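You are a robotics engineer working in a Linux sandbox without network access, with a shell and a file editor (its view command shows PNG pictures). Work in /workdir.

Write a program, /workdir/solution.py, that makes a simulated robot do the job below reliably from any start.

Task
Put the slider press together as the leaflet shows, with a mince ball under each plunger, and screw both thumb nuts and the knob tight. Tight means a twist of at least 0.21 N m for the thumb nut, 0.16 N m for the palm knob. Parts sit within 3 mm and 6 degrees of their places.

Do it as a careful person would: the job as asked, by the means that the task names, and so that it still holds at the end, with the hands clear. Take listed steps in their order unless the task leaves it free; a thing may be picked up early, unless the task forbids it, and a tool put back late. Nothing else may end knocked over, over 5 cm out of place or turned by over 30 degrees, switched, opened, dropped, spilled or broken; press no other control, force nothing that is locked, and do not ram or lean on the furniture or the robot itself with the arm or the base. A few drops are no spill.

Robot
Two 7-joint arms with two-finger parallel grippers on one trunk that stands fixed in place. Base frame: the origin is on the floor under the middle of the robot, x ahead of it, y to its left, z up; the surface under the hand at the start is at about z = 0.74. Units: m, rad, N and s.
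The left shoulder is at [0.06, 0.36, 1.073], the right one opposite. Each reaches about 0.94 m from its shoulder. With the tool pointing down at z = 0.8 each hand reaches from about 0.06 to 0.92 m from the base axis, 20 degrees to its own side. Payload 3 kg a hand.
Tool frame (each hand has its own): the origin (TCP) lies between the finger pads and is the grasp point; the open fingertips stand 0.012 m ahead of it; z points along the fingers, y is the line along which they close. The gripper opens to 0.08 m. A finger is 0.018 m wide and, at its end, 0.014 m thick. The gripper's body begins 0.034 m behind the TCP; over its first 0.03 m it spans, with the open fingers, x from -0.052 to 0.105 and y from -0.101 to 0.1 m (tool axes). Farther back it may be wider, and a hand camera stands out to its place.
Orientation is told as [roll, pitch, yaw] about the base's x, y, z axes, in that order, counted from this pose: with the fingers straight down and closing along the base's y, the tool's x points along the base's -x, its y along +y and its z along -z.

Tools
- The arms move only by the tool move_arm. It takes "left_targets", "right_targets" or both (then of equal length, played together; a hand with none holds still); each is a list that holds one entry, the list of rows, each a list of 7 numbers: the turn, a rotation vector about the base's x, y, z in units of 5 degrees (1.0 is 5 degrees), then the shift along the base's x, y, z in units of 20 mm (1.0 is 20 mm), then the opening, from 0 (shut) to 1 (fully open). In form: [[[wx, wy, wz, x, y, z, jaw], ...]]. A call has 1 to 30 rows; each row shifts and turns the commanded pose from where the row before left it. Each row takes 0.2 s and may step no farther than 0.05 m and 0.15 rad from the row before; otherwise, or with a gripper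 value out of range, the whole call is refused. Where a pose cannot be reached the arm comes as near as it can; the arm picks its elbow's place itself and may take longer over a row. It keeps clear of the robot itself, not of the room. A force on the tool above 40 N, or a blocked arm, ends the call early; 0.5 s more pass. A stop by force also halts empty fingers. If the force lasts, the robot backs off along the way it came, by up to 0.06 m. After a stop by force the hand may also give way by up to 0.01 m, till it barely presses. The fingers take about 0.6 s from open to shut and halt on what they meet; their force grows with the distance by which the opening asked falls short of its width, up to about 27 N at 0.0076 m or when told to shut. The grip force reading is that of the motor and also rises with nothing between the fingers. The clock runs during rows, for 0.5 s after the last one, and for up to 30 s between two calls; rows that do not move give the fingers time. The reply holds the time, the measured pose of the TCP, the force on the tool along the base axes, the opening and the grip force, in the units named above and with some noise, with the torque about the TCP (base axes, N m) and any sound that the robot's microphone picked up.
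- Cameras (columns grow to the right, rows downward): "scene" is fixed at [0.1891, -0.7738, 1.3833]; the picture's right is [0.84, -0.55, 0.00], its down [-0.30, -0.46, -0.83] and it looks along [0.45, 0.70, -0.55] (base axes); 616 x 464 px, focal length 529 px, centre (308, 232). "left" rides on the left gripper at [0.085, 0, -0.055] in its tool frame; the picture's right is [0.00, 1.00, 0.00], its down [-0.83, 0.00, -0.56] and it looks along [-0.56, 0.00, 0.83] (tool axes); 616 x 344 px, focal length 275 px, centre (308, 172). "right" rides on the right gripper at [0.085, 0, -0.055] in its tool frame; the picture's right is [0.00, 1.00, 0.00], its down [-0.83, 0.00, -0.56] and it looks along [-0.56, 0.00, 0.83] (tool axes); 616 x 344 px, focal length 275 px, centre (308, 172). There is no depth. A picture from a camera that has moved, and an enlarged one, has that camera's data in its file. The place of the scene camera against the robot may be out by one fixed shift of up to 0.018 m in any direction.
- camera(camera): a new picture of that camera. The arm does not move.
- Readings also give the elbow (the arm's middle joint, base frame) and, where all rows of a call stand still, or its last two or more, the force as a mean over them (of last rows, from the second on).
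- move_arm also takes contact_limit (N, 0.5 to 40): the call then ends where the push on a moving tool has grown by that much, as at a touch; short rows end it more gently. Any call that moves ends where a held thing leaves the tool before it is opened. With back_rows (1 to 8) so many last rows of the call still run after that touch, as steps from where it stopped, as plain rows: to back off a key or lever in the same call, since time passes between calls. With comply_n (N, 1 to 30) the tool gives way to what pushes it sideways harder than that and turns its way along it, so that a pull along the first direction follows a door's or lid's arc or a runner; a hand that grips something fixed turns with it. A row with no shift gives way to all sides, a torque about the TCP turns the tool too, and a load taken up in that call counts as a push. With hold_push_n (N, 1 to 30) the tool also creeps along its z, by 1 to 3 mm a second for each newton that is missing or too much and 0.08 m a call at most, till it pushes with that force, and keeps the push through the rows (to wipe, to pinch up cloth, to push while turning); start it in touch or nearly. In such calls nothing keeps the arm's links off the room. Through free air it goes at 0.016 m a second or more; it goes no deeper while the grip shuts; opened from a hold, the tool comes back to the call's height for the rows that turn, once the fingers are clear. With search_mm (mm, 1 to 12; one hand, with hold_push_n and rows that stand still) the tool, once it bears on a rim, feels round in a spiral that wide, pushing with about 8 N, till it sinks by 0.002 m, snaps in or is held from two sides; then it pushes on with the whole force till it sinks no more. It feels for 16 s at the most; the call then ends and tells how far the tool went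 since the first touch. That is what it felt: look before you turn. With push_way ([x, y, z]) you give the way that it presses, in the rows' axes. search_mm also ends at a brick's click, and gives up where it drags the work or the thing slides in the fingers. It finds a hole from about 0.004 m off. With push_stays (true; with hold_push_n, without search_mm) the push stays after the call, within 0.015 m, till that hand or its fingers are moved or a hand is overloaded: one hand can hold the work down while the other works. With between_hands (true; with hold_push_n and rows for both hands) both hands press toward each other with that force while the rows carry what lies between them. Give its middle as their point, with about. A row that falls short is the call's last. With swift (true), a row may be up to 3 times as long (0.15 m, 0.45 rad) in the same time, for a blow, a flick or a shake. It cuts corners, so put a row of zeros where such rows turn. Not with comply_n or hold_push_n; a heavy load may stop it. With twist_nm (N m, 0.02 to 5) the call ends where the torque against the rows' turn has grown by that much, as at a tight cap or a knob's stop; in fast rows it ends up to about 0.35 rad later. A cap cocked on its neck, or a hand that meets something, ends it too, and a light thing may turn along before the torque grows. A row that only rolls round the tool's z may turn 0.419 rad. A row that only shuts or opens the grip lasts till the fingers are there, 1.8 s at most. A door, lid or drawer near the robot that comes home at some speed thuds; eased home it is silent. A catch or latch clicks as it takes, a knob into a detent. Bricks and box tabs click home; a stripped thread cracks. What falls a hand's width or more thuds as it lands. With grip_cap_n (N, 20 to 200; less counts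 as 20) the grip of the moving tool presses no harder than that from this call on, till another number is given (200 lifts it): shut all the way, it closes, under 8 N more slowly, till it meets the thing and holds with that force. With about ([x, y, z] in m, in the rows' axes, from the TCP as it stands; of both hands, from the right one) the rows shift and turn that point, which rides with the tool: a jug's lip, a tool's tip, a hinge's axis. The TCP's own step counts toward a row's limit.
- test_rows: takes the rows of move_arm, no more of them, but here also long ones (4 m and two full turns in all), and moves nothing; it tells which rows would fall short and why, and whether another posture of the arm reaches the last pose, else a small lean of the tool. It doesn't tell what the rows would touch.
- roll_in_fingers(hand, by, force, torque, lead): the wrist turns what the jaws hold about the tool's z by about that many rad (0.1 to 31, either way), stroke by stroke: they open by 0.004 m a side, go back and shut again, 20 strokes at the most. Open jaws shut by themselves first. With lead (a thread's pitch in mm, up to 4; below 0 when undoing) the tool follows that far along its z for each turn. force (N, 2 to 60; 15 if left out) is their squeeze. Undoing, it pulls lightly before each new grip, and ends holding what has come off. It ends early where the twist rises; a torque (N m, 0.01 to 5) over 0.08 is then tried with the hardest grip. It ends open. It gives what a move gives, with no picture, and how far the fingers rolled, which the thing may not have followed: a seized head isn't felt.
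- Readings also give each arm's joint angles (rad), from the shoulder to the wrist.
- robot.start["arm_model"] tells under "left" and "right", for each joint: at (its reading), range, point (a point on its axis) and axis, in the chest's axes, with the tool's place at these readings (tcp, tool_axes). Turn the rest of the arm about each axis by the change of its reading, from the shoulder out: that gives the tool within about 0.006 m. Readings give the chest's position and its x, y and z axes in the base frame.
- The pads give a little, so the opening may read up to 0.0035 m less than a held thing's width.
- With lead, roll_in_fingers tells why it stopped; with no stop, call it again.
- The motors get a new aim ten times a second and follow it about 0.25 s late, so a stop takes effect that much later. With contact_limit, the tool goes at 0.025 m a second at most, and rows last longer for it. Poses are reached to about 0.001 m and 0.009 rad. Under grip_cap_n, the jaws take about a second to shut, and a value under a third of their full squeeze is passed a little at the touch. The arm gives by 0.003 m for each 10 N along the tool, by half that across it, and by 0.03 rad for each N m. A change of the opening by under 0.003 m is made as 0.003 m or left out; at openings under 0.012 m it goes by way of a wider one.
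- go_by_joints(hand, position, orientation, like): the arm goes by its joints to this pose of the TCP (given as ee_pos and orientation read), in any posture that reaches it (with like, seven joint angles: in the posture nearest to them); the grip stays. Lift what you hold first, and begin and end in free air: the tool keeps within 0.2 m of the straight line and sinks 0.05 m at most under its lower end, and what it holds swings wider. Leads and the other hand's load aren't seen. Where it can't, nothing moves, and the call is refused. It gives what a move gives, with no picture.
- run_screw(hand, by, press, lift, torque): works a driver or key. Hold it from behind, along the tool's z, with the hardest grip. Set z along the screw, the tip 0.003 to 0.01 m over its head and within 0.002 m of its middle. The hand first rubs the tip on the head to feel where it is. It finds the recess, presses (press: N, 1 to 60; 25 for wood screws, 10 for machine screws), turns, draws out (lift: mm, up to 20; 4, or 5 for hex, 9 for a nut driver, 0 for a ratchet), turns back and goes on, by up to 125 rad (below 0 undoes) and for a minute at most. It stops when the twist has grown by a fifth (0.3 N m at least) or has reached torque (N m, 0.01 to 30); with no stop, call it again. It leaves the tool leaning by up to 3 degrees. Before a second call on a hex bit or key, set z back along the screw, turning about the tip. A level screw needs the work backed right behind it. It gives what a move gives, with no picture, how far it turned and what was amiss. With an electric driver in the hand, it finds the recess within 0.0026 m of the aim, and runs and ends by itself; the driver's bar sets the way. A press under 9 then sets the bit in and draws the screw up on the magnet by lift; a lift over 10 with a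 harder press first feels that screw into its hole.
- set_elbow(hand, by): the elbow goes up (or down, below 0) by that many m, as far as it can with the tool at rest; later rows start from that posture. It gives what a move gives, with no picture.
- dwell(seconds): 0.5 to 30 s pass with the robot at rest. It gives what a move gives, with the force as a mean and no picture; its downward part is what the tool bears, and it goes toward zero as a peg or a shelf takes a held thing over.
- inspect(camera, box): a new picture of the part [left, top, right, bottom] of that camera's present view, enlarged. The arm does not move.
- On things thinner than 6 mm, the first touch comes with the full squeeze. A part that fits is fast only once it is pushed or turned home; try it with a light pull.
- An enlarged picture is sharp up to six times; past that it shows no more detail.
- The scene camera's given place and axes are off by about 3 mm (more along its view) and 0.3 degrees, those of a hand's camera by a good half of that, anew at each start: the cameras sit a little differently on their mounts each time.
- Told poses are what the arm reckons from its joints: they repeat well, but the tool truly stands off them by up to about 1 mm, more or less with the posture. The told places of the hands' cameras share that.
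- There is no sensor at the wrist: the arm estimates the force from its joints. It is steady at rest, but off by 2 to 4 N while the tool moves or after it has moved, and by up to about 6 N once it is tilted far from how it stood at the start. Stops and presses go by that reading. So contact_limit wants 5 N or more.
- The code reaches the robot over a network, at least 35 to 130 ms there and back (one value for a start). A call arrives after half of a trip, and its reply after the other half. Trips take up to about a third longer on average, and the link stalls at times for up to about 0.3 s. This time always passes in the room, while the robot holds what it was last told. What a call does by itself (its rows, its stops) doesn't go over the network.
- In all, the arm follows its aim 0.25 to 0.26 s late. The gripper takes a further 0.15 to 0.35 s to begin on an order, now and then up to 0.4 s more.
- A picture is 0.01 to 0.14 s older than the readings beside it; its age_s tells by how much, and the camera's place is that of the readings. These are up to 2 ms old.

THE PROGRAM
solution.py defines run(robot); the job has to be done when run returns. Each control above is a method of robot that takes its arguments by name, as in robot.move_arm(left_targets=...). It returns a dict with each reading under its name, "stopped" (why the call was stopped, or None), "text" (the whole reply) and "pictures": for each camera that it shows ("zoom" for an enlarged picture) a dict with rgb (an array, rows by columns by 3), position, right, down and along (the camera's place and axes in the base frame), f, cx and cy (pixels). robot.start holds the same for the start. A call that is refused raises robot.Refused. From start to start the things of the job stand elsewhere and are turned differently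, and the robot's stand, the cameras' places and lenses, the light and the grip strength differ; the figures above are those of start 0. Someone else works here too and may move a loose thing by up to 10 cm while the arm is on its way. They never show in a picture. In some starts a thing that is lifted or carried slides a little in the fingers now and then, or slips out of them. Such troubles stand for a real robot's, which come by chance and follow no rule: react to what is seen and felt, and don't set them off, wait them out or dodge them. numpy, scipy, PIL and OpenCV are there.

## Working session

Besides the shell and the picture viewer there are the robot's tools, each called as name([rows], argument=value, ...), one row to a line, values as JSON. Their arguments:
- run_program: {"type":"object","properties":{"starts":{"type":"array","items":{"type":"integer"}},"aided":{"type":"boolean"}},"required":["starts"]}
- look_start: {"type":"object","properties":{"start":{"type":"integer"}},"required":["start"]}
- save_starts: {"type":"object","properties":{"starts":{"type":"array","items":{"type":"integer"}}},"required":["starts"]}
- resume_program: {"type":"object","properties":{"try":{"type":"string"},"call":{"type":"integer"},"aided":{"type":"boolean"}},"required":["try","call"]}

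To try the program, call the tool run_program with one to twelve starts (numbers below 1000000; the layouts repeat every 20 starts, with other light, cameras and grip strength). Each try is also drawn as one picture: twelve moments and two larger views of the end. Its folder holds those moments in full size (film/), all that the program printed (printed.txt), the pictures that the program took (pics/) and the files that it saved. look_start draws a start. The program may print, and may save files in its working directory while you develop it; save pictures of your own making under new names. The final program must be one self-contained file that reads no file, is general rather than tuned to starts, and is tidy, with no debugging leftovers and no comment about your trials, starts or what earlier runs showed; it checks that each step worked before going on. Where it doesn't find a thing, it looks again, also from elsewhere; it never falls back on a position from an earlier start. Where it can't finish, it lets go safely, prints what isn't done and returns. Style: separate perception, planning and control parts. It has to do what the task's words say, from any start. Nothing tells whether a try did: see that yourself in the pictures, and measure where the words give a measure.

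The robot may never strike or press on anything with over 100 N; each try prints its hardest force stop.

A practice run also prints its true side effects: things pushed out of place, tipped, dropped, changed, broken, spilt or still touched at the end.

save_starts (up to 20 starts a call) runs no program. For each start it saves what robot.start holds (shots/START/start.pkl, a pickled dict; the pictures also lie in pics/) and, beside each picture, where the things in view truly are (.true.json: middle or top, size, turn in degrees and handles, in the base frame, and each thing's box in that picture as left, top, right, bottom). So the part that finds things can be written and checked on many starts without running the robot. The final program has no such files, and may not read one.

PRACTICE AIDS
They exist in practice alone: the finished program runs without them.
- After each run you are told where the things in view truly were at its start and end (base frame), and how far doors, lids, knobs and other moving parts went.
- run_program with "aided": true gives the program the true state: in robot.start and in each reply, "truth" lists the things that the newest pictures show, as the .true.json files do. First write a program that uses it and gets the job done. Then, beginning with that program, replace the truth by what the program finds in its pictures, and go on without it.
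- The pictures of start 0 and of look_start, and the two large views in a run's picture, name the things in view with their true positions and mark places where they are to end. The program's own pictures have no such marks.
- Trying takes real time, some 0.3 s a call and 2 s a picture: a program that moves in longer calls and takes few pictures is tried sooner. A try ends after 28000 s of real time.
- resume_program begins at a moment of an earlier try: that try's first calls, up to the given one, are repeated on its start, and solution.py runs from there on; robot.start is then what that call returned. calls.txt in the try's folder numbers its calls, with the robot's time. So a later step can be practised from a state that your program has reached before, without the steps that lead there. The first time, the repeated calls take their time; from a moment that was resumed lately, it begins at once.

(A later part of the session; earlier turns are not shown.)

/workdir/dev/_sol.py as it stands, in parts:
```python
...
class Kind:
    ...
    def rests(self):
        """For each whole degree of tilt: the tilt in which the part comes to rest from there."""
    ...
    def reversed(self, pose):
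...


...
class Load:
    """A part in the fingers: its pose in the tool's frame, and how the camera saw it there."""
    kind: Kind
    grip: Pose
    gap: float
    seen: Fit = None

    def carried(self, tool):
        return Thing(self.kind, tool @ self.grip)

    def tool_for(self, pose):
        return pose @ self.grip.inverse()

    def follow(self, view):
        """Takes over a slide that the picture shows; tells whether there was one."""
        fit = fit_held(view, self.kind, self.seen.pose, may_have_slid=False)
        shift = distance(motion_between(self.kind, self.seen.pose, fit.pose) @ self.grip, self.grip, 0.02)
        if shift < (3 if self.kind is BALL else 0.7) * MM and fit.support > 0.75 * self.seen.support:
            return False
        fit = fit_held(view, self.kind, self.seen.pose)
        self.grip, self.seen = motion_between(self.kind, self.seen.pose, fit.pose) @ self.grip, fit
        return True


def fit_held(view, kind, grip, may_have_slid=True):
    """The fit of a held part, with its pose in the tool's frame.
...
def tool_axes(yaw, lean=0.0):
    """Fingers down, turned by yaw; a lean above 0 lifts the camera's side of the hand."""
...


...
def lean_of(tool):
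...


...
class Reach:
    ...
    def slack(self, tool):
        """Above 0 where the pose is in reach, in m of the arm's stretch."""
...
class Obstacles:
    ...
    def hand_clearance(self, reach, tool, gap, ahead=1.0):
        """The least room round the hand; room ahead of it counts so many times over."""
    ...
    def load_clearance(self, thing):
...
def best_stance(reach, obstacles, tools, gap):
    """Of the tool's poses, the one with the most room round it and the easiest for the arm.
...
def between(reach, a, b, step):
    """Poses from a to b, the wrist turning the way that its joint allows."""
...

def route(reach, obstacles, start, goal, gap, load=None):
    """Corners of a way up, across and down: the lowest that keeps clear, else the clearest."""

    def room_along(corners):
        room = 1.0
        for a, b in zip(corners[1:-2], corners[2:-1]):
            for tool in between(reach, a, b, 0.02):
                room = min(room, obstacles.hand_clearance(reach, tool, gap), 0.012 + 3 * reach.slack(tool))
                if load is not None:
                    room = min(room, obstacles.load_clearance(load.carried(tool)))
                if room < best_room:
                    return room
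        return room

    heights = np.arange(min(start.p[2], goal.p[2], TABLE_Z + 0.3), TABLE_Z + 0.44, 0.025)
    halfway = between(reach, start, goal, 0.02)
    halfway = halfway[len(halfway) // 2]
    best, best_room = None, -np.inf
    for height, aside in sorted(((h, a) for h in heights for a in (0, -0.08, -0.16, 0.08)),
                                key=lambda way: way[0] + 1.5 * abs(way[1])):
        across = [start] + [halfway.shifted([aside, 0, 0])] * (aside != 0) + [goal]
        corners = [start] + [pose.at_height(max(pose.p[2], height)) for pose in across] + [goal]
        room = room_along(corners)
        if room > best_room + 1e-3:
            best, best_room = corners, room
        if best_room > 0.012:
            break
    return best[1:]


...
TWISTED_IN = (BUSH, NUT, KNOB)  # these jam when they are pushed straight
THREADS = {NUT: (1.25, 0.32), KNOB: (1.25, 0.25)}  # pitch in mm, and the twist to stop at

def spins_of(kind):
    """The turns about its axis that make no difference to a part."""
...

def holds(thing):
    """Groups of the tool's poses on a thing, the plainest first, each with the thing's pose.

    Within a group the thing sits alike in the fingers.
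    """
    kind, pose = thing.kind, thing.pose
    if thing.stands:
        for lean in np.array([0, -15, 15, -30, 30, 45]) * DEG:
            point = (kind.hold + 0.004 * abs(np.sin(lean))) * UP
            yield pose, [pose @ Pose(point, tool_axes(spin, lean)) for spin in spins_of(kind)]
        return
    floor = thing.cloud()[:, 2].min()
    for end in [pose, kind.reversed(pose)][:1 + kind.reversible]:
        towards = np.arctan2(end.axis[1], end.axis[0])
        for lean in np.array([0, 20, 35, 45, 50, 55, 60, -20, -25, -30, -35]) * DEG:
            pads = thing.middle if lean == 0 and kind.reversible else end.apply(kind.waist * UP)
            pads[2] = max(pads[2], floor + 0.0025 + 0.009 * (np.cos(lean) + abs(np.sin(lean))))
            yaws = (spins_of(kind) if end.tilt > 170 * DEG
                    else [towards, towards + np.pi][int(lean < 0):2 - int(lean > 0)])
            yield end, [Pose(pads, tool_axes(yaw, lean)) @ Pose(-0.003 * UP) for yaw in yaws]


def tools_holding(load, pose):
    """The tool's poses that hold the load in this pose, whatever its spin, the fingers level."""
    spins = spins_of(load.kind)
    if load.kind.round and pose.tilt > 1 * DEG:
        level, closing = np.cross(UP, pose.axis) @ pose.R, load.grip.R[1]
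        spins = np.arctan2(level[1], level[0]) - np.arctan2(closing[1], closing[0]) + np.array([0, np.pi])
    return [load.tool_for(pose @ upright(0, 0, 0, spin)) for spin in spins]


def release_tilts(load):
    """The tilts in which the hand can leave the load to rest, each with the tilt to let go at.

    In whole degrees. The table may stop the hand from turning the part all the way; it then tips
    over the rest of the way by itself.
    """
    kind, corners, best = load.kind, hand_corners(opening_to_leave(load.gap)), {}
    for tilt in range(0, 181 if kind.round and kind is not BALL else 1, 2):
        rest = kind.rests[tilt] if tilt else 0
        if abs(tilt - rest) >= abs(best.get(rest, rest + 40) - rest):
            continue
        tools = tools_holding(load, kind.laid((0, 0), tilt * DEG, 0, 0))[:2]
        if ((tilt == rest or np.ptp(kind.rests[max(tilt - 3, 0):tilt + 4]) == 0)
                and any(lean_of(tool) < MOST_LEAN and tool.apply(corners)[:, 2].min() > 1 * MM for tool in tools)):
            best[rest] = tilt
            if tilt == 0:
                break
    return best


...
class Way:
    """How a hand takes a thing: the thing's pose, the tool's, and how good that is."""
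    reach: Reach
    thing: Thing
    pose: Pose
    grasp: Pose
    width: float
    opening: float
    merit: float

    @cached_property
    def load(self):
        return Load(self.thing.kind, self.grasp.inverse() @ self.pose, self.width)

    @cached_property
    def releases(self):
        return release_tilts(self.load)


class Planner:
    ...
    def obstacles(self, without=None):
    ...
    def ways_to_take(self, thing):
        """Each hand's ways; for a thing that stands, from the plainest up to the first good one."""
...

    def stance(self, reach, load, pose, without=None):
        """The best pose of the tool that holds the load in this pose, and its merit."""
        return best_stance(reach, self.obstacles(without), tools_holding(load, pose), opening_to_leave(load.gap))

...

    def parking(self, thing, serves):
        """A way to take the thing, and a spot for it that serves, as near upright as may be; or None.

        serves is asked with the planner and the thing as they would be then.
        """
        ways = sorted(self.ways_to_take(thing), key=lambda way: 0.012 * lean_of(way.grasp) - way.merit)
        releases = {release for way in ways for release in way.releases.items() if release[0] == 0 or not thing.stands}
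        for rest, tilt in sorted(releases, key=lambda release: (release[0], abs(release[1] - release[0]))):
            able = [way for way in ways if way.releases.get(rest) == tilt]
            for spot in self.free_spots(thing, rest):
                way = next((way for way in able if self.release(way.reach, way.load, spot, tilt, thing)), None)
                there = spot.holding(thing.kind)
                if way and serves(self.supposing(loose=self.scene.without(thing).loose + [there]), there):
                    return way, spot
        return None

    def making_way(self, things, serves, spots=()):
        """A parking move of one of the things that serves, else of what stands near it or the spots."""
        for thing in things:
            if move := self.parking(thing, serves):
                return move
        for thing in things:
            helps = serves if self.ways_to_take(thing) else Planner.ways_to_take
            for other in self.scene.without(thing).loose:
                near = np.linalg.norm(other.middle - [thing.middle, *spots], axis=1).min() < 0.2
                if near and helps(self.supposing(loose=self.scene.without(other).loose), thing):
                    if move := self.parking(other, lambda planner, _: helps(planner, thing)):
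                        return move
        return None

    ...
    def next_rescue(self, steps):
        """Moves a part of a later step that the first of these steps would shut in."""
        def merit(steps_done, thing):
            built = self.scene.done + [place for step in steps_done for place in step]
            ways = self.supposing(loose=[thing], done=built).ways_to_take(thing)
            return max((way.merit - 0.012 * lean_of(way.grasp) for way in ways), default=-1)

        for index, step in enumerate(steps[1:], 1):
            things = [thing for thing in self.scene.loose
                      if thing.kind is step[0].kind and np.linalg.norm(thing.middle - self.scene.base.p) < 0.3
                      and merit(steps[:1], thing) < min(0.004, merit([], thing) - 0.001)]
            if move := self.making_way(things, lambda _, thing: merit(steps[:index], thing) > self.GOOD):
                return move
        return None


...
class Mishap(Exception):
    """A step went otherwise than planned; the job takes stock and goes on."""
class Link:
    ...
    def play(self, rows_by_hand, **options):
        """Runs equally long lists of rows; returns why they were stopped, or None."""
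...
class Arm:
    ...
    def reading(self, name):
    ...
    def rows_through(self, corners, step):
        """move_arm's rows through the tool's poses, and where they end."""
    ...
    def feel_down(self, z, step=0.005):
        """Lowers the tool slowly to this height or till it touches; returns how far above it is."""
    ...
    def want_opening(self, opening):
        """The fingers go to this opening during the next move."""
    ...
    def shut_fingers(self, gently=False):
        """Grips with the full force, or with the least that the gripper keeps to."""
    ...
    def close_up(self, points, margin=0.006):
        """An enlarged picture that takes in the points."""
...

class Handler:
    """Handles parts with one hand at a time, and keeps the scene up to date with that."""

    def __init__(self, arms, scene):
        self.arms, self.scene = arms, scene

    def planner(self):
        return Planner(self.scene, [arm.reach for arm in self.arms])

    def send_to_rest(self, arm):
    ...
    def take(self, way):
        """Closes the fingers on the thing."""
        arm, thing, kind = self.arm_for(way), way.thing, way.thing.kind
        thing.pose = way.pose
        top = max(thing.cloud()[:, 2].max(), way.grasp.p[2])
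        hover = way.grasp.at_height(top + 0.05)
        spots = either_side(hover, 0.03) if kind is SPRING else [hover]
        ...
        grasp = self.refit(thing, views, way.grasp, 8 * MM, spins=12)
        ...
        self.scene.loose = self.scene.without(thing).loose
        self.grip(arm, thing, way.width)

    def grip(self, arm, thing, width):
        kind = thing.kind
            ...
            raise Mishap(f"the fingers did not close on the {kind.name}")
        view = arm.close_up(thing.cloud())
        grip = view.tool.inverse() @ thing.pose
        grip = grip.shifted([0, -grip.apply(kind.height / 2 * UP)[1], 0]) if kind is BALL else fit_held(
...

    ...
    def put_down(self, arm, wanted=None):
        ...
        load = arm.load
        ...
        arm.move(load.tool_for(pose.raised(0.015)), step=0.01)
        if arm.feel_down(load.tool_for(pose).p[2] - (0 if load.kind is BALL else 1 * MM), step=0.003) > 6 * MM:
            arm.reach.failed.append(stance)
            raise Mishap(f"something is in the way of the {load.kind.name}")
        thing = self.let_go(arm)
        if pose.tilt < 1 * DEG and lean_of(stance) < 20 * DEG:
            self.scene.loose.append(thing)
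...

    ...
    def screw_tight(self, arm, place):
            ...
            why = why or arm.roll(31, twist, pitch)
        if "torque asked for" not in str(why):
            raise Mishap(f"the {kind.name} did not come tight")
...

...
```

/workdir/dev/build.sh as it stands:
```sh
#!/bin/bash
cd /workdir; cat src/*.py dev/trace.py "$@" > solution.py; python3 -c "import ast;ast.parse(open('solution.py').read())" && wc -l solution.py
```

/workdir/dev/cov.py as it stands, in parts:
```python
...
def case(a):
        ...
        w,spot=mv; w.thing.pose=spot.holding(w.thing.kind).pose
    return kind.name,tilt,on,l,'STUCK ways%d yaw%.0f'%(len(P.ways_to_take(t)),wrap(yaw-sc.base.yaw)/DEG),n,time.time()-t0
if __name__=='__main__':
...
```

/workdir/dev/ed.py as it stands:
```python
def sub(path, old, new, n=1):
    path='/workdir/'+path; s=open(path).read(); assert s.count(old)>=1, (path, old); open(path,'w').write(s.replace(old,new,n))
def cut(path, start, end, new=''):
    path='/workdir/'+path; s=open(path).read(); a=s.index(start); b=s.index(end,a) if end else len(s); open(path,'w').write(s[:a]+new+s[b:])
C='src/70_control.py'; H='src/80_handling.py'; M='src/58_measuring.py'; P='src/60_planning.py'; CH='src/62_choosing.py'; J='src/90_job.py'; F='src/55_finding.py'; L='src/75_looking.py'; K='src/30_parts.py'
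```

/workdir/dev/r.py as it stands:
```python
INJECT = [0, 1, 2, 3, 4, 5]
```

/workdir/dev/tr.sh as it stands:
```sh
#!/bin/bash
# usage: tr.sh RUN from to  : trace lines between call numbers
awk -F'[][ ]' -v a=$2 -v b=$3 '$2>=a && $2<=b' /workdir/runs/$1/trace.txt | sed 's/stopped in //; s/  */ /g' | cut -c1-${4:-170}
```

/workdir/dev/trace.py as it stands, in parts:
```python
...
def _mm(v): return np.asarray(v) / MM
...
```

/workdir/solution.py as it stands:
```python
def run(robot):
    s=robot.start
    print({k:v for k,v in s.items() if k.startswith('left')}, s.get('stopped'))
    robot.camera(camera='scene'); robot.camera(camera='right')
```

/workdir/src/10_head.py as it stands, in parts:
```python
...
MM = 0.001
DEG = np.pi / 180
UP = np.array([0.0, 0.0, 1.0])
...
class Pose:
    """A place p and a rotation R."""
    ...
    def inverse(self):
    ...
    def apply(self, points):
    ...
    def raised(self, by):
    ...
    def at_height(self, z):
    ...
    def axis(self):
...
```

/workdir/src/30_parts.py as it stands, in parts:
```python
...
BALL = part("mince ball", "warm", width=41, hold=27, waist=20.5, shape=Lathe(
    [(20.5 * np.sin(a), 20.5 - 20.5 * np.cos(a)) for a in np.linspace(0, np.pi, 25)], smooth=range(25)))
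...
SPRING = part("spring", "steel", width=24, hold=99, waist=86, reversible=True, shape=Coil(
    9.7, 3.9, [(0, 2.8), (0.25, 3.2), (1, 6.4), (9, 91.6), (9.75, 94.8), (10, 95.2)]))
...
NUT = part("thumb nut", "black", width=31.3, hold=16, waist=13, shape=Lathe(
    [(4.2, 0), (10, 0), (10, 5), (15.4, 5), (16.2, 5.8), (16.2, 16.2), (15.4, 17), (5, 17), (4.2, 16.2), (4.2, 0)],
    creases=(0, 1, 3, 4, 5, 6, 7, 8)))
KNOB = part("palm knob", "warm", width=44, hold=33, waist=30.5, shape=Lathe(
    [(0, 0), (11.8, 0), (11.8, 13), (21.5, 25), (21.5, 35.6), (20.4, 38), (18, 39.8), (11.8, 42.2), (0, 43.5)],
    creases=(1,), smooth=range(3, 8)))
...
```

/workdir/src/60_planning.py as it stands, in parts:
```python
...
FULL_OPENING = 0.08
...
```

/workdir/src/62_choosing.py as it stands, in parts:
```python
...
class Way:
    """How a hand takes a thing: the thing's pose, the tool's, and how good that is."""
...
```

```bash
cd /workdir && for s in 021_start11 021_start17 021_start18 021_start19 024_start3; do echo "== $s"; grep -A400 -m1 -E "gap[0-9]\.[0-9] .*left the tool" runs/$s/trace.txt | grep -E "SURVEY|STUDIED|SEATED|MISHAP|TAKE" | head -5 | cut -c1-190; tail -1 runs/$s/printed.txt | cut -c1-100; done; for d in runs/025_start*; do grep DROPPED $d/trace.txt | grep -E "nut|knob" | tr '\n' ' '; echo; done
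```

```text
== 021_start11
[146 199] MISHAP the left arm did not get where it was sent
[170 230] SURVEY base [528.  -99.9 740.8] -89.6 missing {'ring': 1} []
[170 230] TAKE ring right [668.2  92.  740. ] yaw38 lean0
[194 273]     SEATED ring [ 0.3 -0.2 -1. ] tilt0.2 true-[-0.4  0.1 -0. ] tilt0
[194 273] TAKE ring left [491.3 321.5 740. ] yaw-7 lean0
Not fitted: 1 x mould ring, 3 x mince ball, 3 x plunger, 2 x spring, 1 x press bar, 2 x guide bush, 
== 021_start17
[831 1557] MISHAP the right arm did not get where it was sent
[853 1590] MISHAP the base was not found
[873 1621] MISHAP the base was not found
[895 1658] MISHAP the base was not found
[915 1689] MISHAP the base was not found
Not fitted: 1 x palm knob
== 021_start18
[434 581] MISHAP the left arm did not get where it was sent
[457 611] SURVEY base [612.  -63.1 740.6] -87.1 missing {} []
[457 611] TAKE bush left [404.8  39.4 740. ] yaw-45 lean0
[460 621] MISHAP the guide bush is not where it was
[482 651] SURVEY base [611.7 -63.9 740.6] -86.9 missing {} []
Not fitted: 2 x guide bush, 2 x thumb nut, 1 x palm knob
== 021_start19
[625 876] MISHAP the right arm did not get where it was sent
[648 905] SURVEY base [544.7  -4.5 740. ] 88.0 missing {} []
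[648 905] TAKE nut right [421.5 -64.6 740. ] yaw38 lean0
[684 1339] MISHAP the thumb nut did not come tight: None
[707 1370] SURVEY base [544.2  -3.8 740.2] 87.8 missing {'nut': 1} []
Not fitted: 1 x thumb nut, 1 x palm knob
== 024_start3
[196 262] MISHAP the left arm did not get where it was sent
[216 285] SURVEY base [633.5 -54.8 739.9] 84.7 missing {'ring': 1} [] guesses []
[225 302]     STUDIED (array([640.9,  24.8, 790.9]), 0, 'true-[ -6.9 -79.8   0.1] tilt0')
[225 302] TAKE ball right [ 602.5 -521.5  740. ] yaw-15 lean0
[251 340]     SEATED ball true-[-1.7 -0.1 -0.6] tilt0

[105 152] DROPPED thumb nut [538.  141.3 977.1] [120 171] DROPPED palm knob [452.   54.8 979. ] [170 240] DROPPED thumb nut [494.8  -2.7 957.4] 
[107 148] DROPPED thumb nut [ 452.7 -257.   959.9] [120 164] DROPPED palm knob [ 673.8 -337.2  938.6] [164 224] DROPPED thumb nut [643.3 351.9 983.2] 
[121 158] DROPPED palm knob [440.3 229.6 996.7] [168 217] DROPPED thumb nut [487.2 341.  944.2] 
[102 154] DROPPED thumb nut [518.1 223.  976.2] [118 175] DROPPED palm knob [ 577.9 -319.2  959.7] [170 246] DROPPED thumb nut [563.3 216.  924.4] 
[111 175] DROPPED thumb nut [523.9 397.6 954.4] [127 195] DROPPED palm knob [ 452.5 -303.9  960.7] 
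```

```bash
cd /workdir && sed -n '/^DISC/,/^BALL/p' src/30_parts.py; grep -E "STUDY disc|STUDIED|best|MISHAP|PUTDOWN|TAKE disc|SEATED disc" runs/026_start6/trace.txt | head -24 | cut -c1-130
```

```text
DISC = part("lifter disc", "white", width=52.6, hold=16.5, waist=9, shape=Lathe(
    [(0, 0), (22.3, 0), (22.3, 3), (26.3, 3), (26.3, 11), (25.3, 12), (0, 12)], creases=(1, 3, 4, 5)))
RING = part("mould ring", "steel", width=60, hold=58, waist=56, reversible=True, shape=Lathe(
    [(27, 0), (30, 0), (30, 66), (27, 66), (27, 0)], creases=(1, 2, 3)))
BALL = part("mince ball", "warm", width=41, hold=27, waist=20.5, shape=Lathe(
[41 58] TAKE disc left [743.2 122.2 740. ] yaw-15 lean0 tilt0
[55 96] MISHAP INJECTED drop of lifter disc
[75 120] STUDY disc [725.8 148.9 746. ]
[84 139]     best sup0.67 n1035 tilt1
[84 139]     STUDIED (array([726.2, 149.5, 743.6]), 0, 'true-[0.8 1.5 2.4] tilt180')
[84 139] TAKE disc left [472.8 275.  740. ] yaw-15 lean0 tilt0
[111 174]     SEATED disc true-[ 0.7  2.  -0.3] tilt0
[111 174] TAKE disc left [444.3 421.3 740. ] yaw7 lean0 tilt0
[136 204]     SEATED disc true-[ 0.2  1.5 -0.3] tilt0
[136 204] TAKE disc left [726.2 149.5 737.6] yaw-45 lean0 tilt0
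[142 212] MISHAP the lifter disc is not where it was
[165 238] STUDY disc [670.7  75.8 746. ]
[176 259]     best sup0.66 n989 tilt180
[176 259]     STUDIED (array([671.3,  77.7, 746.3]), 180, 'true-[ 0.7 -0.7 -0.3] tilt180')
[176 259] TAKE disc left [671.3  77.7 752.3] yaw-135 lean25 tilt180
[186 288] PUTDOWN disc (array([570., 290.]), np.int64(90))
[188 290] MISHAP the left arm cannot follow its way
[189 292] PUTDOWN disc None
[196 303] STUDY disc [750.  150.  766.3]
[205 314]     best sup0.17 n1067 tilt92
[205 314]     best sup0.29 n880 tilt18
[205 314]     STUDIED None
[205 314] MISHAP the lifter disc did not stay where it was put
[232 375] STUDY disc [725.  127.4 746. ]
```

```bash
cd /workdir/dev && python3 - <<'E'
from ed import *
# --- load
sub(M,'''    """A part in the fingers: its pose in the tool's frame, and how the camera saw it there."""
    kind: Kind
    grip: Pose
    gap: float
    seen: Fit = None
''','''    """A part in the fingers: its pose in the tool's frame, and how the camera saw it there.

    A part that is only pinched may have turned in the fingers. It is left the way up it was taken;
    up is that direction in its own frame.
    """
    kind: Kind
    grip: Pose
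    gap: float
    seen: Fit = None
    up: np.ndarray = None

    @property
    def only_pinched(self):
        return self.up is not None
''')
sub(M,'''        fit = fit_held(view, self.kind, self.seen.pose, may_have_slid=False)
        shift =''','''        if self.only_pinched:
            return False
        fit = fit_held(view, self.kind, self.seen.pose, may_have_slid=False)
        shift =''')
# --- holds
cut(CH,"def holds(thing):","def tools_holding",'''def pads_at(point, floor, yaw, lean):
    """The tool's pose with the pads round the point, or as near as the fingertips can get above the floor."""
    lowest = floor + 0.0025 + 0.009 * (np.cos(lean) + abs(np.sin(lean)))
    return Pose([*point[:2], max(point[2], lowest)], tool_axes(yaw, lean)) @ Pose(-0.003 * UP)


def holds(thing):
    """Groups of the tool's poses on a thing, the plainest first, each with the thing's pose.

    Within a group the thing sits alike in the fingers.
    """
    kind, pose = thing.kind, thing.pose
    if thing.stands:
        for lean in np.array([0, -15, 15, -30, 30, 45]) * DEG:
            point = (kind.hold + 0.004 * abs(np.sin(lean))) * UP
            yield pose, [pose @ Pose(point, tool_axes(spin, lean)) for spin in spins_of(kind)]
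        return
    floor = thing.cloud()[:, 2].min()
    for end in [pose, kind.reversed(pose)][:1 + kind.reversible]:
        towards = np.arctan2(end.axis[1], end.axis[0])
        for lean in np.array([0, 20, 35, 45, 50, 55, 60, -20, -25, -30, -35]) * DEG:
            point = thing.middle if lean == 0 and kind.reversible else end.apply(kind.waist * UP)
            yaws = (spins_of(kind) if end.tilt > 170 * DEG
                    else [towards, towards + np.pi][int(lean < 0):2 - int(lean > 0)])
            yield end, [pads_at(point, floor, yaw, lean) for yaw in yaws]


def pinches(thing):
    """The tool's poses that pinch a thing from any side, each with the thing's width between the pads."""
    kind, cloud = thing.kind, thing.cloud()
    points = [thing.pose.apply(share * kind.height * UP) for share in ((0.5, 0.15, 0.85) if kind is SPRING else (0.5,))]
    for point, yaw in product(points, np.arange(-180, 180, 10) * DEG):
        across = tool_axes(yaw)[:, 1]
        spread = (cloud[np.abs((cloud - point) @ np.cross(UP, across)) < 0.02] - point) @ across
        for lean in np.array([0, 20, 35, 50, 60, -20, -30]) * DEG:
            yield pads_at(point + across * (spread.max() + spread.min()) / 2, cloud[:, 2].min(), yaw, lean), np.ptp(spread)


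''')
sub(CH,'''        level, closing = np.cross(UP, pose.axis) @ pose.R, load.grip.R[1]
        spins = np.arctan2(level[1], level[0]) - np.arctan2(closing[1], closing[0]) + np.array([0, np.pi])
''','''        wanted, now, turns = ((pose.R[2], load.up, [0]) if load.only_pinched
                              else (np.cross(UP, pose.axis) @ pose.R, load.grip.R[1], [0, np.pi]))
        spins = np.arctan2(wanted[1], wanted[0]) - np.arctan2(now[1], now[0]) + turns
''')
sub(CH,'''    for tilt in range(0, 181 if''','''    if load.only_pinched:
        tilt = round(np.arccos(np.clip(load.up[2], -1, 1)) / DEG)
        return {kind.rests[tilt] if tilt else 0: tilt}
    for tilt in range(0, 181 if''')
sub(CH,'''    merit: float

    @cached_property
    def load(self):
        return Load(self.thing.kind, self.grasp.inverse() @ self.pose, self.width)
''','''    merit: float
    up: np.ndarray = None

    @cached_property
    def load(self):
        return Load(self.thing.kind, self.grasp.inverse() @ self.pose, self.width, up=self.up)
''')
sub(CH,'''    def stance(self, reach, load''','''    def ways_to_pinch(self, thing):
        """The best few ways to get hold of a thing anyhow. It stays in the fingers best where it is narrow."""
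        options, ways = list(pinches(thing)) if thing.kind.round else [], []
        for (tool, width), reach in product(options, self.reaches):
            opening = min(width + 0.008, FULL_OPENING)
            grasp, merit = best_stance(reach, self.obstacles(thing), [tool], opening)
            if min(merit, opening - width - 0.005) > 0.0007:
                merit = min(merit, 0.005) - 0.2 * width
                ways.append(Way(reach, thing, thing.pose, grasp, width, opening, merit, thing.pose.R[2]))
        return sorted(ways, key=lambda way: -way.merit)[:6]

    def stance(self, reach, load''')
sub(CH,'''    def parking(self, thing, serves):
        """A way to take the thing, and a spot for it that serves, as near upright as may be; or None.

        serves is asked with the planner and the thing as they would be then.
        """
        ways = sorted(self.ways_to_take(thing), key=lambda way: 0.012 * lean_of(way.grasp) - way.merit)
''','''    def parking(self, thing, serves, ways=None):
        """A way to take the thing, and a spot for it that serves, as near upright as may be; or None.

        serves is asked with the planner and the thing as they would be then.
        """
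        ways = ways or sorted(self.ways_to_take(thing), key=lambda way: 0.012 * lean_of(way.grasp) - way.merit)
''')
sub(CH,'''    def making_way(self, things, serves, spots=()):
        """A parking move of one of the things that serves, else of what stands near it or the spots."""''','''    def making_way(self, things, serves, spots=(), anyhow=True):
        """A parking move of one of the things that serves, else of what stands near it or the spots.

        Where there is none, the thing may be pinched anyhow to get it out.
        """''')
sub(CH,'''                        return move
        return None

    def can_raise''','''                        return move
        for thing in things if anyhow else ():
            if move := self.parking(thing, serves, self.ways_to_pinch(thing)):
                return move
        return None

    def can_raise''')
sub(CH,"merit(steps[:index], thing) > self.GOOD):","merit(steps[:index], thing) > self.GOOD, anyhow=False):")
sub(CH,"THREADS = {NUT: (1.25, 0.32), KNOB: (1.25, 0.25)}","THREADS = {NUT: (1.25, 0.42), KNOB: (1.25, 0.33)}")
# --- handling
sub(H,"self.grip(arm, thing, way.width)","self.grip(arm, way)")
cut(H,"    def grip(self, arm, thing, width):","        view = arm.close_up(thing.cloud())\n        grip =",'''    def grip(self, arm, way):
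        thing, kind, only_pinched = way.thing, way.thing.kind, way.load.only_pinched
        arm.shut_fingers(gently=kind is BALL)
        least = 8 * MM if only_pinched else way.width - (8 if kind is BALL else 4.5) * MM
        if not least < arm.gap < way.width + 3 * MM or arm.reading("grasp_force") < 3:
            raise Mishap(f"the fingers did not close on the {kind.name}")
        if only_pinched:
            arm.load = Load(kind, arm.tool.inverse() @ thing.pose, arm.gap, up=thing.pose.R[2])
            return
''')
sub(H,'''        if arm.feel_down(load.tool_for(pose).p[2] - (0 if load.kind is BALL else 1 * MM), step=0.003) > 6 * MM:
''','''        short = arm.feel_down(load.tool_for(pose).p[2] - (0 if load.kind is BALL else 1 * MM), step=0.003)
        if short > (13 if load.only_pinched else 6) * MM:
''')
sub(H,"        if pose.tilt < 1 * DEG and lean_of(stance) < 20 * DEG:","        if pose.tilt < 1 * DEG and lean_of(stance) < 20 * DEG and not load.only_pinched:")
sub(H,'''        if "torque asked for" not in str(why):''','''        if not has_come_tight(why, twist):''')
sub(H,'''class Handler:
''','''def has_come_tight(why, twist):
    """Whether a roll stopped at this twist, or at nearly as much where the fingers can give no more."""
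    slipped_at = re.search(r"too hard.* at about ([\\d.]+) N m", str(why))
    return "torque asked for" in str(why) or bool(slipped_at and float(slipped_at[1]) > 0.75 * twist)


class Handler:
''')
# --- low carry
sub(P,'''def route(reach, obstacles, start, goal, gap, load=None):
    """Corners of a way up, across and down: the lowest that keeps clear, else the clearest."""

    def room_along(corners):
        room = 1.0
        for a, b in zip(corners[1:-2], corners[2:-1]):
            for tool in between(reach, a, b, 0.02):
                room = min(room, obstacles.hand_clearance(reach, tool, gap), 0.012 + 3 * reach.slack(tool))
                if load is not None:
                    room = min(room, obstacles.load_clearance(load.carried(tool)))
                if room < best_room:
                    return room
        return room

''','''def route(reach, obstacles, start, goal, gap, load=None):
    """Corners of a way up, across and down: the lowest that keeps clear, else the clearest.

    A load stays just above the table for as long as the way is clear there.
    """

    def room_at(tool):
        room = min(obstacles.hand_clearance(reach, tool, gap), 0.012 + 3 * reach.slack(tool))
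        return min(room, obstacles.load_clearance(load.carried(tool))) if load else room

    def room_along(corners):
        room = 1.0
        for a, b in zip(corners[1:-2], corners[2:-1]):
            for tool in between(reach, a, b, 0.02):
                room = min(room, room_at(tool))
                if room < best_room:
                    return room
        return room

    low = []
    if load and lean_of(start) + lean_of(goal) < 40 * DEG and goal.p[2] > start.p[2] + 0.04:
        level = between(reach, start.raised(0.01), goal.at_height(start.p[2] + 0.01), 0.01)
        clear = list(takewhile(lambda tool: min(room_at(tool), room_at(tool.raised(0.03))) > 0.015, level))
        if len(clear) > 4:
            low, start = [start.raised(0.01), clear[-1]], clear[-1]
''')
sub(P,"    return best[1:]\n","    return low + best[1:]\n")
E
sed -n 1,32p ../src/10_head.py
```

```text
"""Puts the slider press together as its leaflet shows.

The file has five parts: the models of the parts and of the hand, perception, planning,
control, and the job's steps. Units are m, rad, N and s unless a name or a note says otherwise.
"""
import copy
from dataclasses import dataclass, replace
from functools import cached_property, reduce
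from itertools import accumulate, chain, permutations, product

import cv2
import numpy as np
from scipy import ndimage
from scipy.spatial.transform import Rotation

MM = 0.001
DEG = np.pi / 180
UP = np.array([0.0, 0.0, 1.0])
HANDS = ("left", "right")


# ======================================================================================
# Geometry
# ======================================================================================

def unit(v):
    v = np.asarray(v, float)
    return v / np.maximum(np.linalg.norm(v, axis=-1, keepdims=True), 1e-12)


def turn(rotvec):
    return Rotation.from_rotvec(np.asarray(rotvec, float)).as_matrix()
```

```bash
cd /workdir/dev && python3 - <<'E'
from ed import *
sub('src/10_head.py',"import copy\n","import copy\nimport re\n")
sub('src/10_head.py',"permutations, product","permutations, product, takewhile")
E
grep -n "_sol\|exec" lib.py | head -3; sed -i 's/ways%d yaw/ways%d yaw/; s/len(P.ways_to_take(t))/len(P.ways_to_pinch(t))/' cov.py; export OMP_NUM_THREADS=1 OPENBLAS_NUM_THREADS=1; time timeout 570 python3 cov.py "[1,3,4,6,7,8]" 16 2>&1 | tail -12
```

```text
6:open('/workdir/dev/_sol.py','w').write(_src)
7:from _sol import *
mould ring 16/16 tmax3 
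plunger 16/16 tmax6 
spring 12/16 tmax17 t90 [-49  72] ways0 yaw-178 n0 | t90 [  5 -90] ways0 yaw179 n0 | t90 [109 -74] ways0 yaw2 n0 | t90 [18 71] ways0 yaw171 n0
guide bush 9/16 tmax17 t90 [182   9] ways0 yaw-103 n0 | t90 [176   7] ways0 yaw-177 n0 | t65 [186   6] ways0 yaw-106 n0 | t180 [179  33] ways0 yaw97 n0 | t65 [177  18] ways0 yaw74 n0 | t65 [-180  -24] ways0 yaw-148 n0 | t65 [-176    8] ways0 yaw-4 n0
thumb nut 12/16 tmax23 t180 [-176  -27] ways0 yaw-140 n0 | t90 [174 -20] ways0 yaw-179 n0 | t90 [ 86 -72] ways0 yaw-151 n0 | t90ON [-47 -33] ways0 yaw-64 n0
palm knob 16/16 tmax15 
real	3m34.600s
user	7m4.170s
sys	0m0.505s
```

```bash
cd /workdir && cat > dev/inject.py <<'E'

# ---- dev: let parts fall on purpose, somewhere high on their way ----
_inj = dict(rng=None, todo=None, armed=False)
_insert0, _move0 = Handler.insert, Arm.move
def _insert(self, arm, place):
    if _inj['rng'] is None:
        _inj['rng'] = np.random.default_rng(int(self.scene.base.p[0] * 1e6)); kinds = [DISC, RING, PLUNGER, BUSH, NUT, KNOB, SPRING, BALL, BAR]
        _inj['todo'] = [kinds[i] for i in _inj['rng'].permutation(INJECT)[:NDROP]]
    left = PARTS[place.kind] - sum(p.kind is place.kind for p in self.scene.done)
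    _inj['armed'] = place.kind in _inj['todo'] and _inj['rng'].random() < 1 / left
    try: _insert0(self, arm, place)
    finally: _inj['armed'] = False
def _move(self, *corners, step=0.036):
    if _inj['armed'] and self.load and len(corners) > 1:
        _inj['armed'] = False; _inj['todo'].remove(self.load.kind)
        rows, end = self.rows_through(corners, step); z = self.aim.p[2] + 0.02 * np.cumsum([r[5] for r in rows])
        high = [i for i in range(len(rows)) if z[i] > min(TABLE_Z + 0.11, z.max() - .001)]
        k = int(_inj['rng'].choice(high)); rows = (rows + [[0.] * 7] * 3)[:k + 3]
        for r in rows[max(k - 1, 0):]: r[6] = min(1, (self.gap + .02) / .08)
        self.link.play({self.hand: rows}); self.aim = self.reckoned; self.want_opening(self.gap)
        raise Mishap('INJECTED drop of %s at %s' % (self.load.kind.name, _mm(self.tool.p).round()))
    _move0(self, *corners, step=step)
Handler.insert, Arm.move = _insert, _move
E
echo "INJECT = [0,1,2,3,4,5,6,7]; NDROP = 5" > dev/r.py; dev/build.sh dev/inject.py dev/r.py
```

```text
2661 solution.py
```

run_program(starts=[8,11,14,19], aided=true)

```text
start 8: the program ran to its end; ended at 1950 s after 1066 calls; force stops 0; side effects: none; picture: runs/031_start8/film.png
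truly, at the start (base frame, m): press base middle [0.582, -0.114, 0.817], turned -88.0 degrees; lifter disc middle [0.586, 0.277, 0.746], turned 119.0 degrees; mould ring middle [0.693, 0.091, 0.773], turned -102.0 degrees; mince ball middle [0.477, -0.411, 0.765], turned 176.0 degrees; plunger middle [0.378, 0.103, 0.761], turned 126.0 degrees; lifter disc middle [0.499, 0.396, 0.746], turned -165.0 degrees; mould ring middle [0.72, 0.184, 0.773], turned 121.0 degrees; mince ball middle [0.748, -0.246, 0.76], turned 58.0 degrees; plunger middle [0.604, 0.155, 0.761], turned 82.0 degrees; lifter disc middle [0.398, 0.238, 0.746], turned 27.0 degrees; mould ring middle [0.492, 0.116, 0.773], turned 76.0 degrees; mince ball middle [0.355, -0.373, 0.76], turned 92.0 degrees; plunger middle [0.766, 0.324, 0.761], turned -131.0 degrees; press bar middle [0.443, -0.124, 0.753], turned 83.0 degrees; press spring middle [0.73, -0.366, 0.789], turned 2.0 degrees; guide bush middle [0.379, 0.375, 0.75], turned 16.0 degrees
truly, at the end (base frame, m): press base middle [0.582, -0.114, 0.817], turned -88.0 degrees; mould ring middle [0.585, -0.194, 0.791], turned -77.0 degrees; plunger middle [0.585, -0.194, 0.831], turned 136.0 degrees; mould ring middle [0.579, -0.034, 0.791], turned 108.0 degrees; plunger middle [0.581, -0.115, 0.831], turned 55.0 degrees; mould ring middle [0.582, -0.114, 0.791], turned 55.0 degrees; plunger middle [0.579, -0.034, 0.831], turned 170.0 degrees; press bar middle [0.582, -0.114, 0.869], turned 92.0 degrees; press spring middle [0.585, -0.248, 0.807], turned 11.0 degrees; guide bush middle [0.577, 0.021, 0.868], turned -29.0 degrees; press spring middle [0.577, 0.02, 0.807], turned 79.0 degrees; guide bush middle [0.587, -0.249, 0.868],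 turned 39.0 degrees; thumb nut middle [0.587, -0.249, 0.887], turned -147.0 degrees; thumb nut middle [0.577, 0.021, 0.887], turned -179.0 degrees; palm knob middle [0.582, -0.114, 0.892], turned 6.0 degrees; mince plate middle [0.489, -0.432, 0.747], turned 92.0 degrees
Looking again: INJECTED drop of lifter disc at [ 585. -196.  891.].
Looking again: the hand met something beside the lifter disc.
Looking again: INJECTED drop of plunger at [ 583. -115.  919.].
Looking again: INJECTED drop of guide bush at [ 563. -207.  925.].
Looking again: INJECTED drop of thumb nut at [481.  29. 910.].
Looking again: INJECTED drop of palm knob at [568. -83. 935.].
The press is put together.

start 11: the program ran to its end; ended at 2163 s after 1192 calls; force stops 0; side effects: none; picture: runs/031_start11/film.png
truly, at the start (base frame, m): press base middle [0.528, -0.1, 0.817], turned 90.0 degrees; lifter disc middle [0.39, 0.161, 0.746], turned -50.0 degrees; mould ring middle [0.667, 0.089, 0.773], turned 109.0 degrees; mince ball middle [0.477, -0.383, 0.765], turned -4.0 degrees; plunger middle [0.299, 0.159, 0.761], turned -16.0 degrees; lifter disc middle [0.396, 0.302, 0.746], turned -172.0 degrees; mould ring middle [0.482, 0.126, 0.773], turned 90.0 degrees; mince ball middle [0.317, -0.42, 0.76], turned 119.0 degrees; plunger middle [0.326, 0.383, 0.761], turned -34.0 degrees; lifter disc middle [0.681, 0.408, 0.746], turned -33.0 degrees; mould ring middle [0.491, 0.319, 0.773], turned 71.0 degrees; mince ball middle [0.679, -0.501, 0.76], turned -110.0 degrees; plunger middle [0.564, 0.225, 0.761], turned 157.0 degrees; press bar middle [0.433, -0.123, 0.753], turned -90.0 degrees; press spring middle [0.694, -0.348, 0.789], turned 142.0 degrees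; guide bush middle [0.375, -0.006, 0.75], turned 1.0 degrees
truly, at the end (base frame, m): press base middle [0.528, -0.1, 0.817], turned 90.0 degrees; mould ring middle [0.528, -0.18, 0.791], turned 132.0 degrees; plunger middle [0.527, -0.02, 0.831], turned -37.0 degrees; mould ring middle [0.528, -0.099, 0.791], turned 75.0 degrees; plunger middle [0.527, -0.099, 0.831], turned 72.0 degrees; mould ring middle [0.527, -0.02, 0.791], turned 19.0 degrees; plunger middle [0.527, -0.18, 0.831], turned -70.0 degrees; press bar middle [0.528, -0.1, 0.869], turned -89.0 degrees; press spring middle [0.527, 0.036, 0.807], turned -166.0 degrees; guide bush middle [0.527, 0.035, 0.868], turned -175.0 degrees; press spring middle [0.529, -0.234, 0.807], turned 74.0 degrees; guide bush middle [0.529, -0.235, 0.868], turned 152.0 degrees; thumb nut middle [0.527, 0.035, 0.887], turned 146.0 degrees; thumb nut middle [0.529, -0.235, 0.887], turned 176.0 degrees; palm knob middle [0.528, -0.1, 0.892], turned 40.0 degrees; mince plate middle [0.465, -0.405, 0.747], turned 90.0 degrees
Looking again: INJECTED drop of mince ball at [ 508. -132.  903.].
Looking again: the mince ball is not where it was.
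Looking again: INJECTED drop of plunger at [552. 167. 954.].
Looking again: INJECTED drop of spring at [ 582. -114.  910.].
Looking again: INJECTED drop of guide bush at [491.  42. 932.].
Looking again: the left arm cannot follow its way.
Looking again: INJECTED drop of thumb nut at [ 522. -201.  933.].
Looking again: the thumb nut did not stay where it was put.
Looking again: the palm knob did not come up with the hand.
The press is put together.

start 14: the program ran to its end; ended at 1298 s after 683 calls; force stops 0; side effects: none; picture: runs/031_start14/film.png
truly, at the start (base frame, m): press base middle [0.458, -0.123, 0.817], turned -89.0 degrees; lifter disc middle [0.617, -0.007, 0.746], turned 49.0 degrees; mould ring middle [0.408, 0.126, 0.773], turned -12.0 degrees; mince ball middle [0.673, -0.418, 0.76], turned 14.0 degrees; plunger middle [0.543, 0.133, 0.761], turned -63.0 degrees; lifter disc middle [0.305, 0.12, 0.746], turned -111.0 degrees; mould ring middle [0.274, -0.002, 0.773], turned -125.0 degrees; mince ball middle [0.323, -0.483, 0.76], turned 18.0 degrees; plunger middle [0.328, 0.353, 0.761], turned -44.0 degrees; lifter disc middle [0.372, 0.251, 0.746], turned 39.0 degrees; mould ring middle [0.511, 0.282, 0.773], turned -178.0 degrees; mince ball middle [0.288, -0.353, 0.76], turned 91.0 degrees; plunger middle [0.521, 0.406, 0.761], turned -98.0 degrees; press bar middle [0.37, -0.1, 0.753], turned -90.0 degrees; press spring middle [0.6, -0.157, 0.789], turned 5.0 degrees; guide bush middle [0.255, -0.13, 0.75], turned 65.0 degrees
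truly, at the end (base frame, m): press base middle [0.458, -0.123, 0.817], turned -89.0 degrees; mould ring middle [0.456, -0.043, 0.791], turned -33.0 degrees; mince ball middle [0.457, -0.043, 0.79], turned -37.0 degrees; plunger middle [0.543, 0.133, 0.761], turned -63.0 degrees; mould ring middle [0.458, -0.124, 0.791], turned -152.0 degrees; mince ball middle [0.46, -0.119, 0.79], turned -59.0 degrees; plunger middle [0.328, 0.353, 0.761], turned -44.0 degrees; lifter disc middle [0.456, -0.044, 0.764], turned 2.0 degrees; mould ring middle [0.46, -0.203, 0.791], turned 180.0 degrees; mince ball middle [0.458, -0.124, 0.831], turned 92.0 degrees; plunger middle [0.521, 0.406, 0.761], turned -98.0 degrees; press bar middle [0.592, -0.053, 0.753], turned -60.0 degrees; press spring middle [0.6, -0.157, 0.789], turned 5.0 degrees; guide bush middle [0.255, -0.13, 0.75], turned 65.0 degrees; press spring middle [0.399, -0.53, 0.789], turned 90.0 degrees; guide bush middle [0.234, -0.315, 0.75], turned -2.0 degrees
Looking again: INJECTED drop of mould ring at [467. -54. 977.].
Looking again: the mould ring did not stay where it was put.
Looking again: the mould ring did not stay where it was put.
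Looking again: INJECTED drop of mince ball at [ 458. -122.  913.].
Looking again: no hand can bring a mince ball to its place.
Looking again: no hand can bring a mince ball to its place.
Looking again: no hand can bring a mince ball to its place.
Looking again: no hand can bring a mince ball to its place.
Looking again: no hand can bring a mince ball to its place.
Looking again: no hand can bring a mince ball to its place.
Looking again: no hand can bring a mince ball to its place.
Looking again: no hand can bring a mince ball to its place.
Looking again: no hand can bring a mince ball to its place.
Not fitted: 1 x mince ball, 3 x plunger, 2 x spring, 1 x press bar, 2 x guide bush, 2 x thumb nut, 1 x palm knob

start 19: the program ran to its end; ended at 1321 s after 1044 calls; force stops 0; side effects: none; picture: runs/031_start19/film.png
truly, at the start (base frame, m): press base middle [0.543, -0.007, 0.817], turned -92.0 degrees; lifter disc middle [0.428, 0.223, 0.746], turned 9.0 degrees; mould ring middle [0.565, 0.224, 0.773], turned 103.0 degrees; mince ball middle [0.355, -0.421, 0.76], turned 110.0 degrees; plunger middle [0.312, 0.254, 0.761], turned -41.0 degrees; lifter disc middle [0.439, 0.529, 0.746], turned -58.0 degrees; mould ring middle [0.566, 0.366, 0.773], turned 24.0 degrees; mince ball middle [0.341, -0.158, 0.76], turned 170.0 degrees; plunger middle [0.687, 0.258, 0.761], turned -45.0 degrees; lifter disc middle [0.321, 0.41, 0.746], turned 172.0 degrees; mould ring middle [0.75, 0.407, 0.773], turned -10.0 degrees; mince ball middle [0.535, -0.295, 0.766], turned 86.0 degrees; plunger middle [0.652, 0.115, 0.761], turned 80.0 degrees; press bar middle [0.425, -0.016, 0.753], turned -90.0 degrees; press spring middle [0.794, -0.221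, 0.789], turned -89.0 degrees; guide bush middle [0.406, 0.343, 0.75], turned 101.0 degrees
truly, at the end (base frame, m): press base middle [0.543, -0.007, 0.817], turned -92.0 degrees; mould ring middle [0.541, -0.086, 0.791], turned 67.0 degrees; plunger middle [0.545, 0.074, 0.831], turned -103.0 degrees; mould ring middle [0.543, -0.007, 0.791], turned -16.0 degrees; plunger middle [0.541, -0.085, 0.831], turned 153.0 degrees; mould ring middle [0.545, 0.074, 0.791], turned -79.0 degrees; plunger middle [0.543, -0.007, 0.831], turned 168.0 degrees; press bar middle [0.45, 0.031, 0.753], turned -90.0 degrees; press spring middle [0.539, -0.141, 0.807], turned -85.0 degrees; guide bush middle [0.406, 0.343, 0.75], turned 101.0 degrees; press spring middle [0.548, 0.128, 0.807], turned 141.0 degrees; guide bush middle [0.304, 0.006, 0.75], turned 52.0 degrees; thumb nut middle [0.325, 0.115, 0.748], turned 58.0 degrees; thumb nut middle [0.312, -0.23, 0.748], turned 91.0 degrees; palm knob middle [0.312, -0.339, 0.761], turned 97.0 degrees; mince plate middle [0.465, -0.3, 0.747], turned 90.0 degrees
Looking again: INJECTED drop of lifter disc at [507. 183. 936.].
Looking again: the press bar is not where it was.
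Looking again: INJECTED drop of mould ring at [541.  -6. 917.].
Looking again: INJECTED drop of mince ball at [514. -27. 902.].
Looking again: INJECTED drop of plunger at [555. -55. 912.].
Looking again: the left arm cannot follow its way.
Looking again: the left arm cannot follow its way.
Looking again: the left arm cannot follow its way.
Looking again: no hand can bring a press bar to its place.
Looking again: no hand can bring a press bar to its place.
Looking again: no hand can bring a press bar to its place.
Looking again: no hand can bring a press bar to its place.
Looking again: no hand can bring a press bar to its place.
Looking again: no hand can bring a press bar to its place.
Looking again: no hand can bring a press bar to its place.
Looking again: no hand can bring a press bar to its place.
Looking again: no hand can bring a press bar to its place.
Not fitted: 1 x press bar, 2 x guide bush, 2 x thumb nut, 1 x palm knob
```

```bash
cd /workdir; grep -E "bar|MISHAP|TEST|SWING" runs/031_start19/trace.txt | grep -v "fit#" | head -42 | cut -c1-230 | awk '!/SWING/ || 1' | tail -36; grep -B4 -A1 "cannot follow" runs/031_start11/trace.txt | cut -c1-300
```

```text
[228 310]     SWING 2
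[259 354]     SWING 2
[287 390]     SWING 1
[307 416]     SWING 6
[318 433]     SWING 3
[328 451]     SWING 3
[367 502] MISHAP INJECTED drop of mince ball at [514. -27. 902.]
[377 514]     SWING 2
[393 537]     SWING 3
[403 554]     SWING 2
[517 685] MISHAP INJECTED drop of plunger at [555. -55. 912.]
[518 689]     SWING 1
[591 807]     SWING 3
[596 814]     SWING 1
[609 831]     SWING 6
[616 842] MISHAP the left arm cannot follow its way
[635 864]     SWING 2
[658 894]     SWING 0
[659 894] MISHAP the left arm cannot follow its way
[661 896]     SWING 8
[678 912]     SWING 8
[687 923]     SWING 4
[722 960]     SWING 0
[723 960] MISHAP the left arm cannot follow its way
[725 963]     SWING 7
[742 979]     SWING 10
[762 1000]     SWING 2
[773 1009]     SWING 1
[787 1033]     SWING 10
[806 1052]     SWING 3
[884 1143] MISHAP no hand can bring a press bar to its place
[894 1157]     SWING 1
[905 1169] MISHAP no hand can bring a press bar to its place
[923 1186]     SWING 1
[925 1191] MISHAP no hand can bring a press bar to its place
[944 1212] MISHAP no hand can bring a press bar to its place
[786 1077]     go_b r [393.4  10.2 116. ] F [ 0.3  1.4 -1.4] Tz-0.08 gap79.9 gf0 
[787 1078]     go_b r [393.5  10.6 116.3] F [ 0.3  1.1 -1.6] Tz0.02 gap79.9 gf0 
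[789 1084]     SWING 1
[790 1086]     go_b l [418.1 379.  360.6] F [2.4 0.4 0.6] Tz0.16 gap34.2 gf0 
[791 1086] MISHAP the left arm cannot follow its way
[791 1086]     SWING 0
```

```bash
cd /workdir && dev/tr.sh 031_start19 605 617 150 | grep -v "fit#" | tail -9; dev/tr.sh 031_start19 652 661 150 | grep -v "fit#"|head -8;  dev/tr.sh 031_start19 718 724 150 | grep -v "fit#"; dev/tr.sh 031_start19 755 885 150 | grep -E "TAKE|SURVEY|PUTDOWN|STUD|MISH"; grep -E "TAKE bar|PUTDOWN bar" runs/031_start19/trace.txt; dev/tr.sh 031_start11 780 790 150 | grep -E "TAKE|STUD"; cd dev; python3 pl2.py 31:19:-1 | cut -c1-600
```

```text
[610 832] go_b l [314.6 254.2 66. ] F [ 2. 1.5 -0.2] Tz0.07 gap17.3 gf41 
[611 833] go_b l [314.6 254.2 66.1] F [ 2. 1.5 -0.2] Tz0.06 gap17.3 gf41 
[612 835] go_b l [314.6 254.2 66.1] F [ 2.1 1.5 -0.3] Tz0.06 gap17.0 gf40 
[613 837] go_b l [314.6 254.2 66.1] F [ 2. 1.5 -0.3] Tz0.07 gap17.0 gf41 
[614 839] go_b l [314.6 254.2 66.1] F [ 2.1 1.5 -0.1] Tz0.08 gap17.0 gf41 
[615 842] go_b l [314.6 254.2 66.1] F [ 2.1 1.5 -0.3] Tz0.08 gap17.0 gf40 
[616 842] MISHAP the left arm cannot follow its way
[617 843] move l [314.2 254.3 86.2] F [1.1 2.3 0.2] Tz-0.01 gap17.0 gf41 
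[617 843] PUTDOWN plunger None
[652 889] move l [327.7 247.3 35.2] F [ 2.6 1.1 -0.5] Tz0.15 gap32.4 gf0 
[652 889] feel short0.8 drift [ 0.4 -0.2 -24.5]
[654 890] lineup 1 [-0.3 -0.2 -0.4] [-0.3 -0.3 -0.3] yaw-23
[655 891] move l [327.8 247.3 33.2] F [ 2.3 1.1 -0.4] Tz-0.12 gap18.0 gf41 
[657 893] move l [327.6 246.9 52.9] F [ 0.6 0.7 -1.5] Tz0.05 gap18.0 gf41 
[657 893] INSERT plunger 0.08
[658 894] SWING 0
[659 894] MISHAP the left arm cannot follow its way
[718 957] lineup 2 [ 0.9 -0.1 1. ] [-0.1 -0.1 0.2] yaw-22
[719 958] move l [330.5 247.6 34.2] F [1.3 3.4 0.5] Tz-0.05 gap18.0 gf41 
[721 959] move l [331.4 247.3 54.5] F [ 1.8 1.8 -1.1] Tz0.16 gap18.0 gf41 
[721 959] INSERT plunger 0.08
[722 960] SWING 0
[723 960] MISHAP the left arm cannot follow its way
[724 962] move l [333.1 246.1 85.5] F [ 1.5 0.9 -0.1] Tz0.17 gap18.0 gf41 
[724 962] PUTDOWN plunger None
[775 1014] SURVEY base [543.6 -6.3 737.7] 88.0 missing {} [] guesses []
[775 1014] TAKE plunger left [332. 249.3 739.9] yaw-22 lean0 tilt0
[786 1032] PUTDOWN plunger (array([370., 50.]), 0)
[805 1051] TAKE plunger right [368.7 49.8 739.9] yaw53 lean0 tilt0
[832 1080] TAKE spring right [ 793.1 -221.1 740. ] yaw13 lean0 tilt0
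[858 1111] TAKE spring right [ 696.4 -421.2 740. ] yaw-3 lean0 tilt0
[884 1143] MISHAP no hand can bring a press bar to its place
[158 211] TAKE bar left [427.3 -14.1 740. ] yaw-90 lean0 tilt0
[784 1069] STUDIED (array([363.2, 3. , 754. ]), 63, 'true-[-0.2 0. -2. ] tilt63')
[784 1069] TAKE bush left [356. -3.1 749.3] yaw-140 lean20 tilt63
31:19:-1 [ 0.5446 -0.0031  0.7372] STUCK press bar [array([0.45, 0.03, 0.74])] busR busL nutR nutL [DETOUR knob r lean15 [ 0.31 -0.34]t0->[ 0.37 -0.41]t0/0] knoR t2/0.7
```

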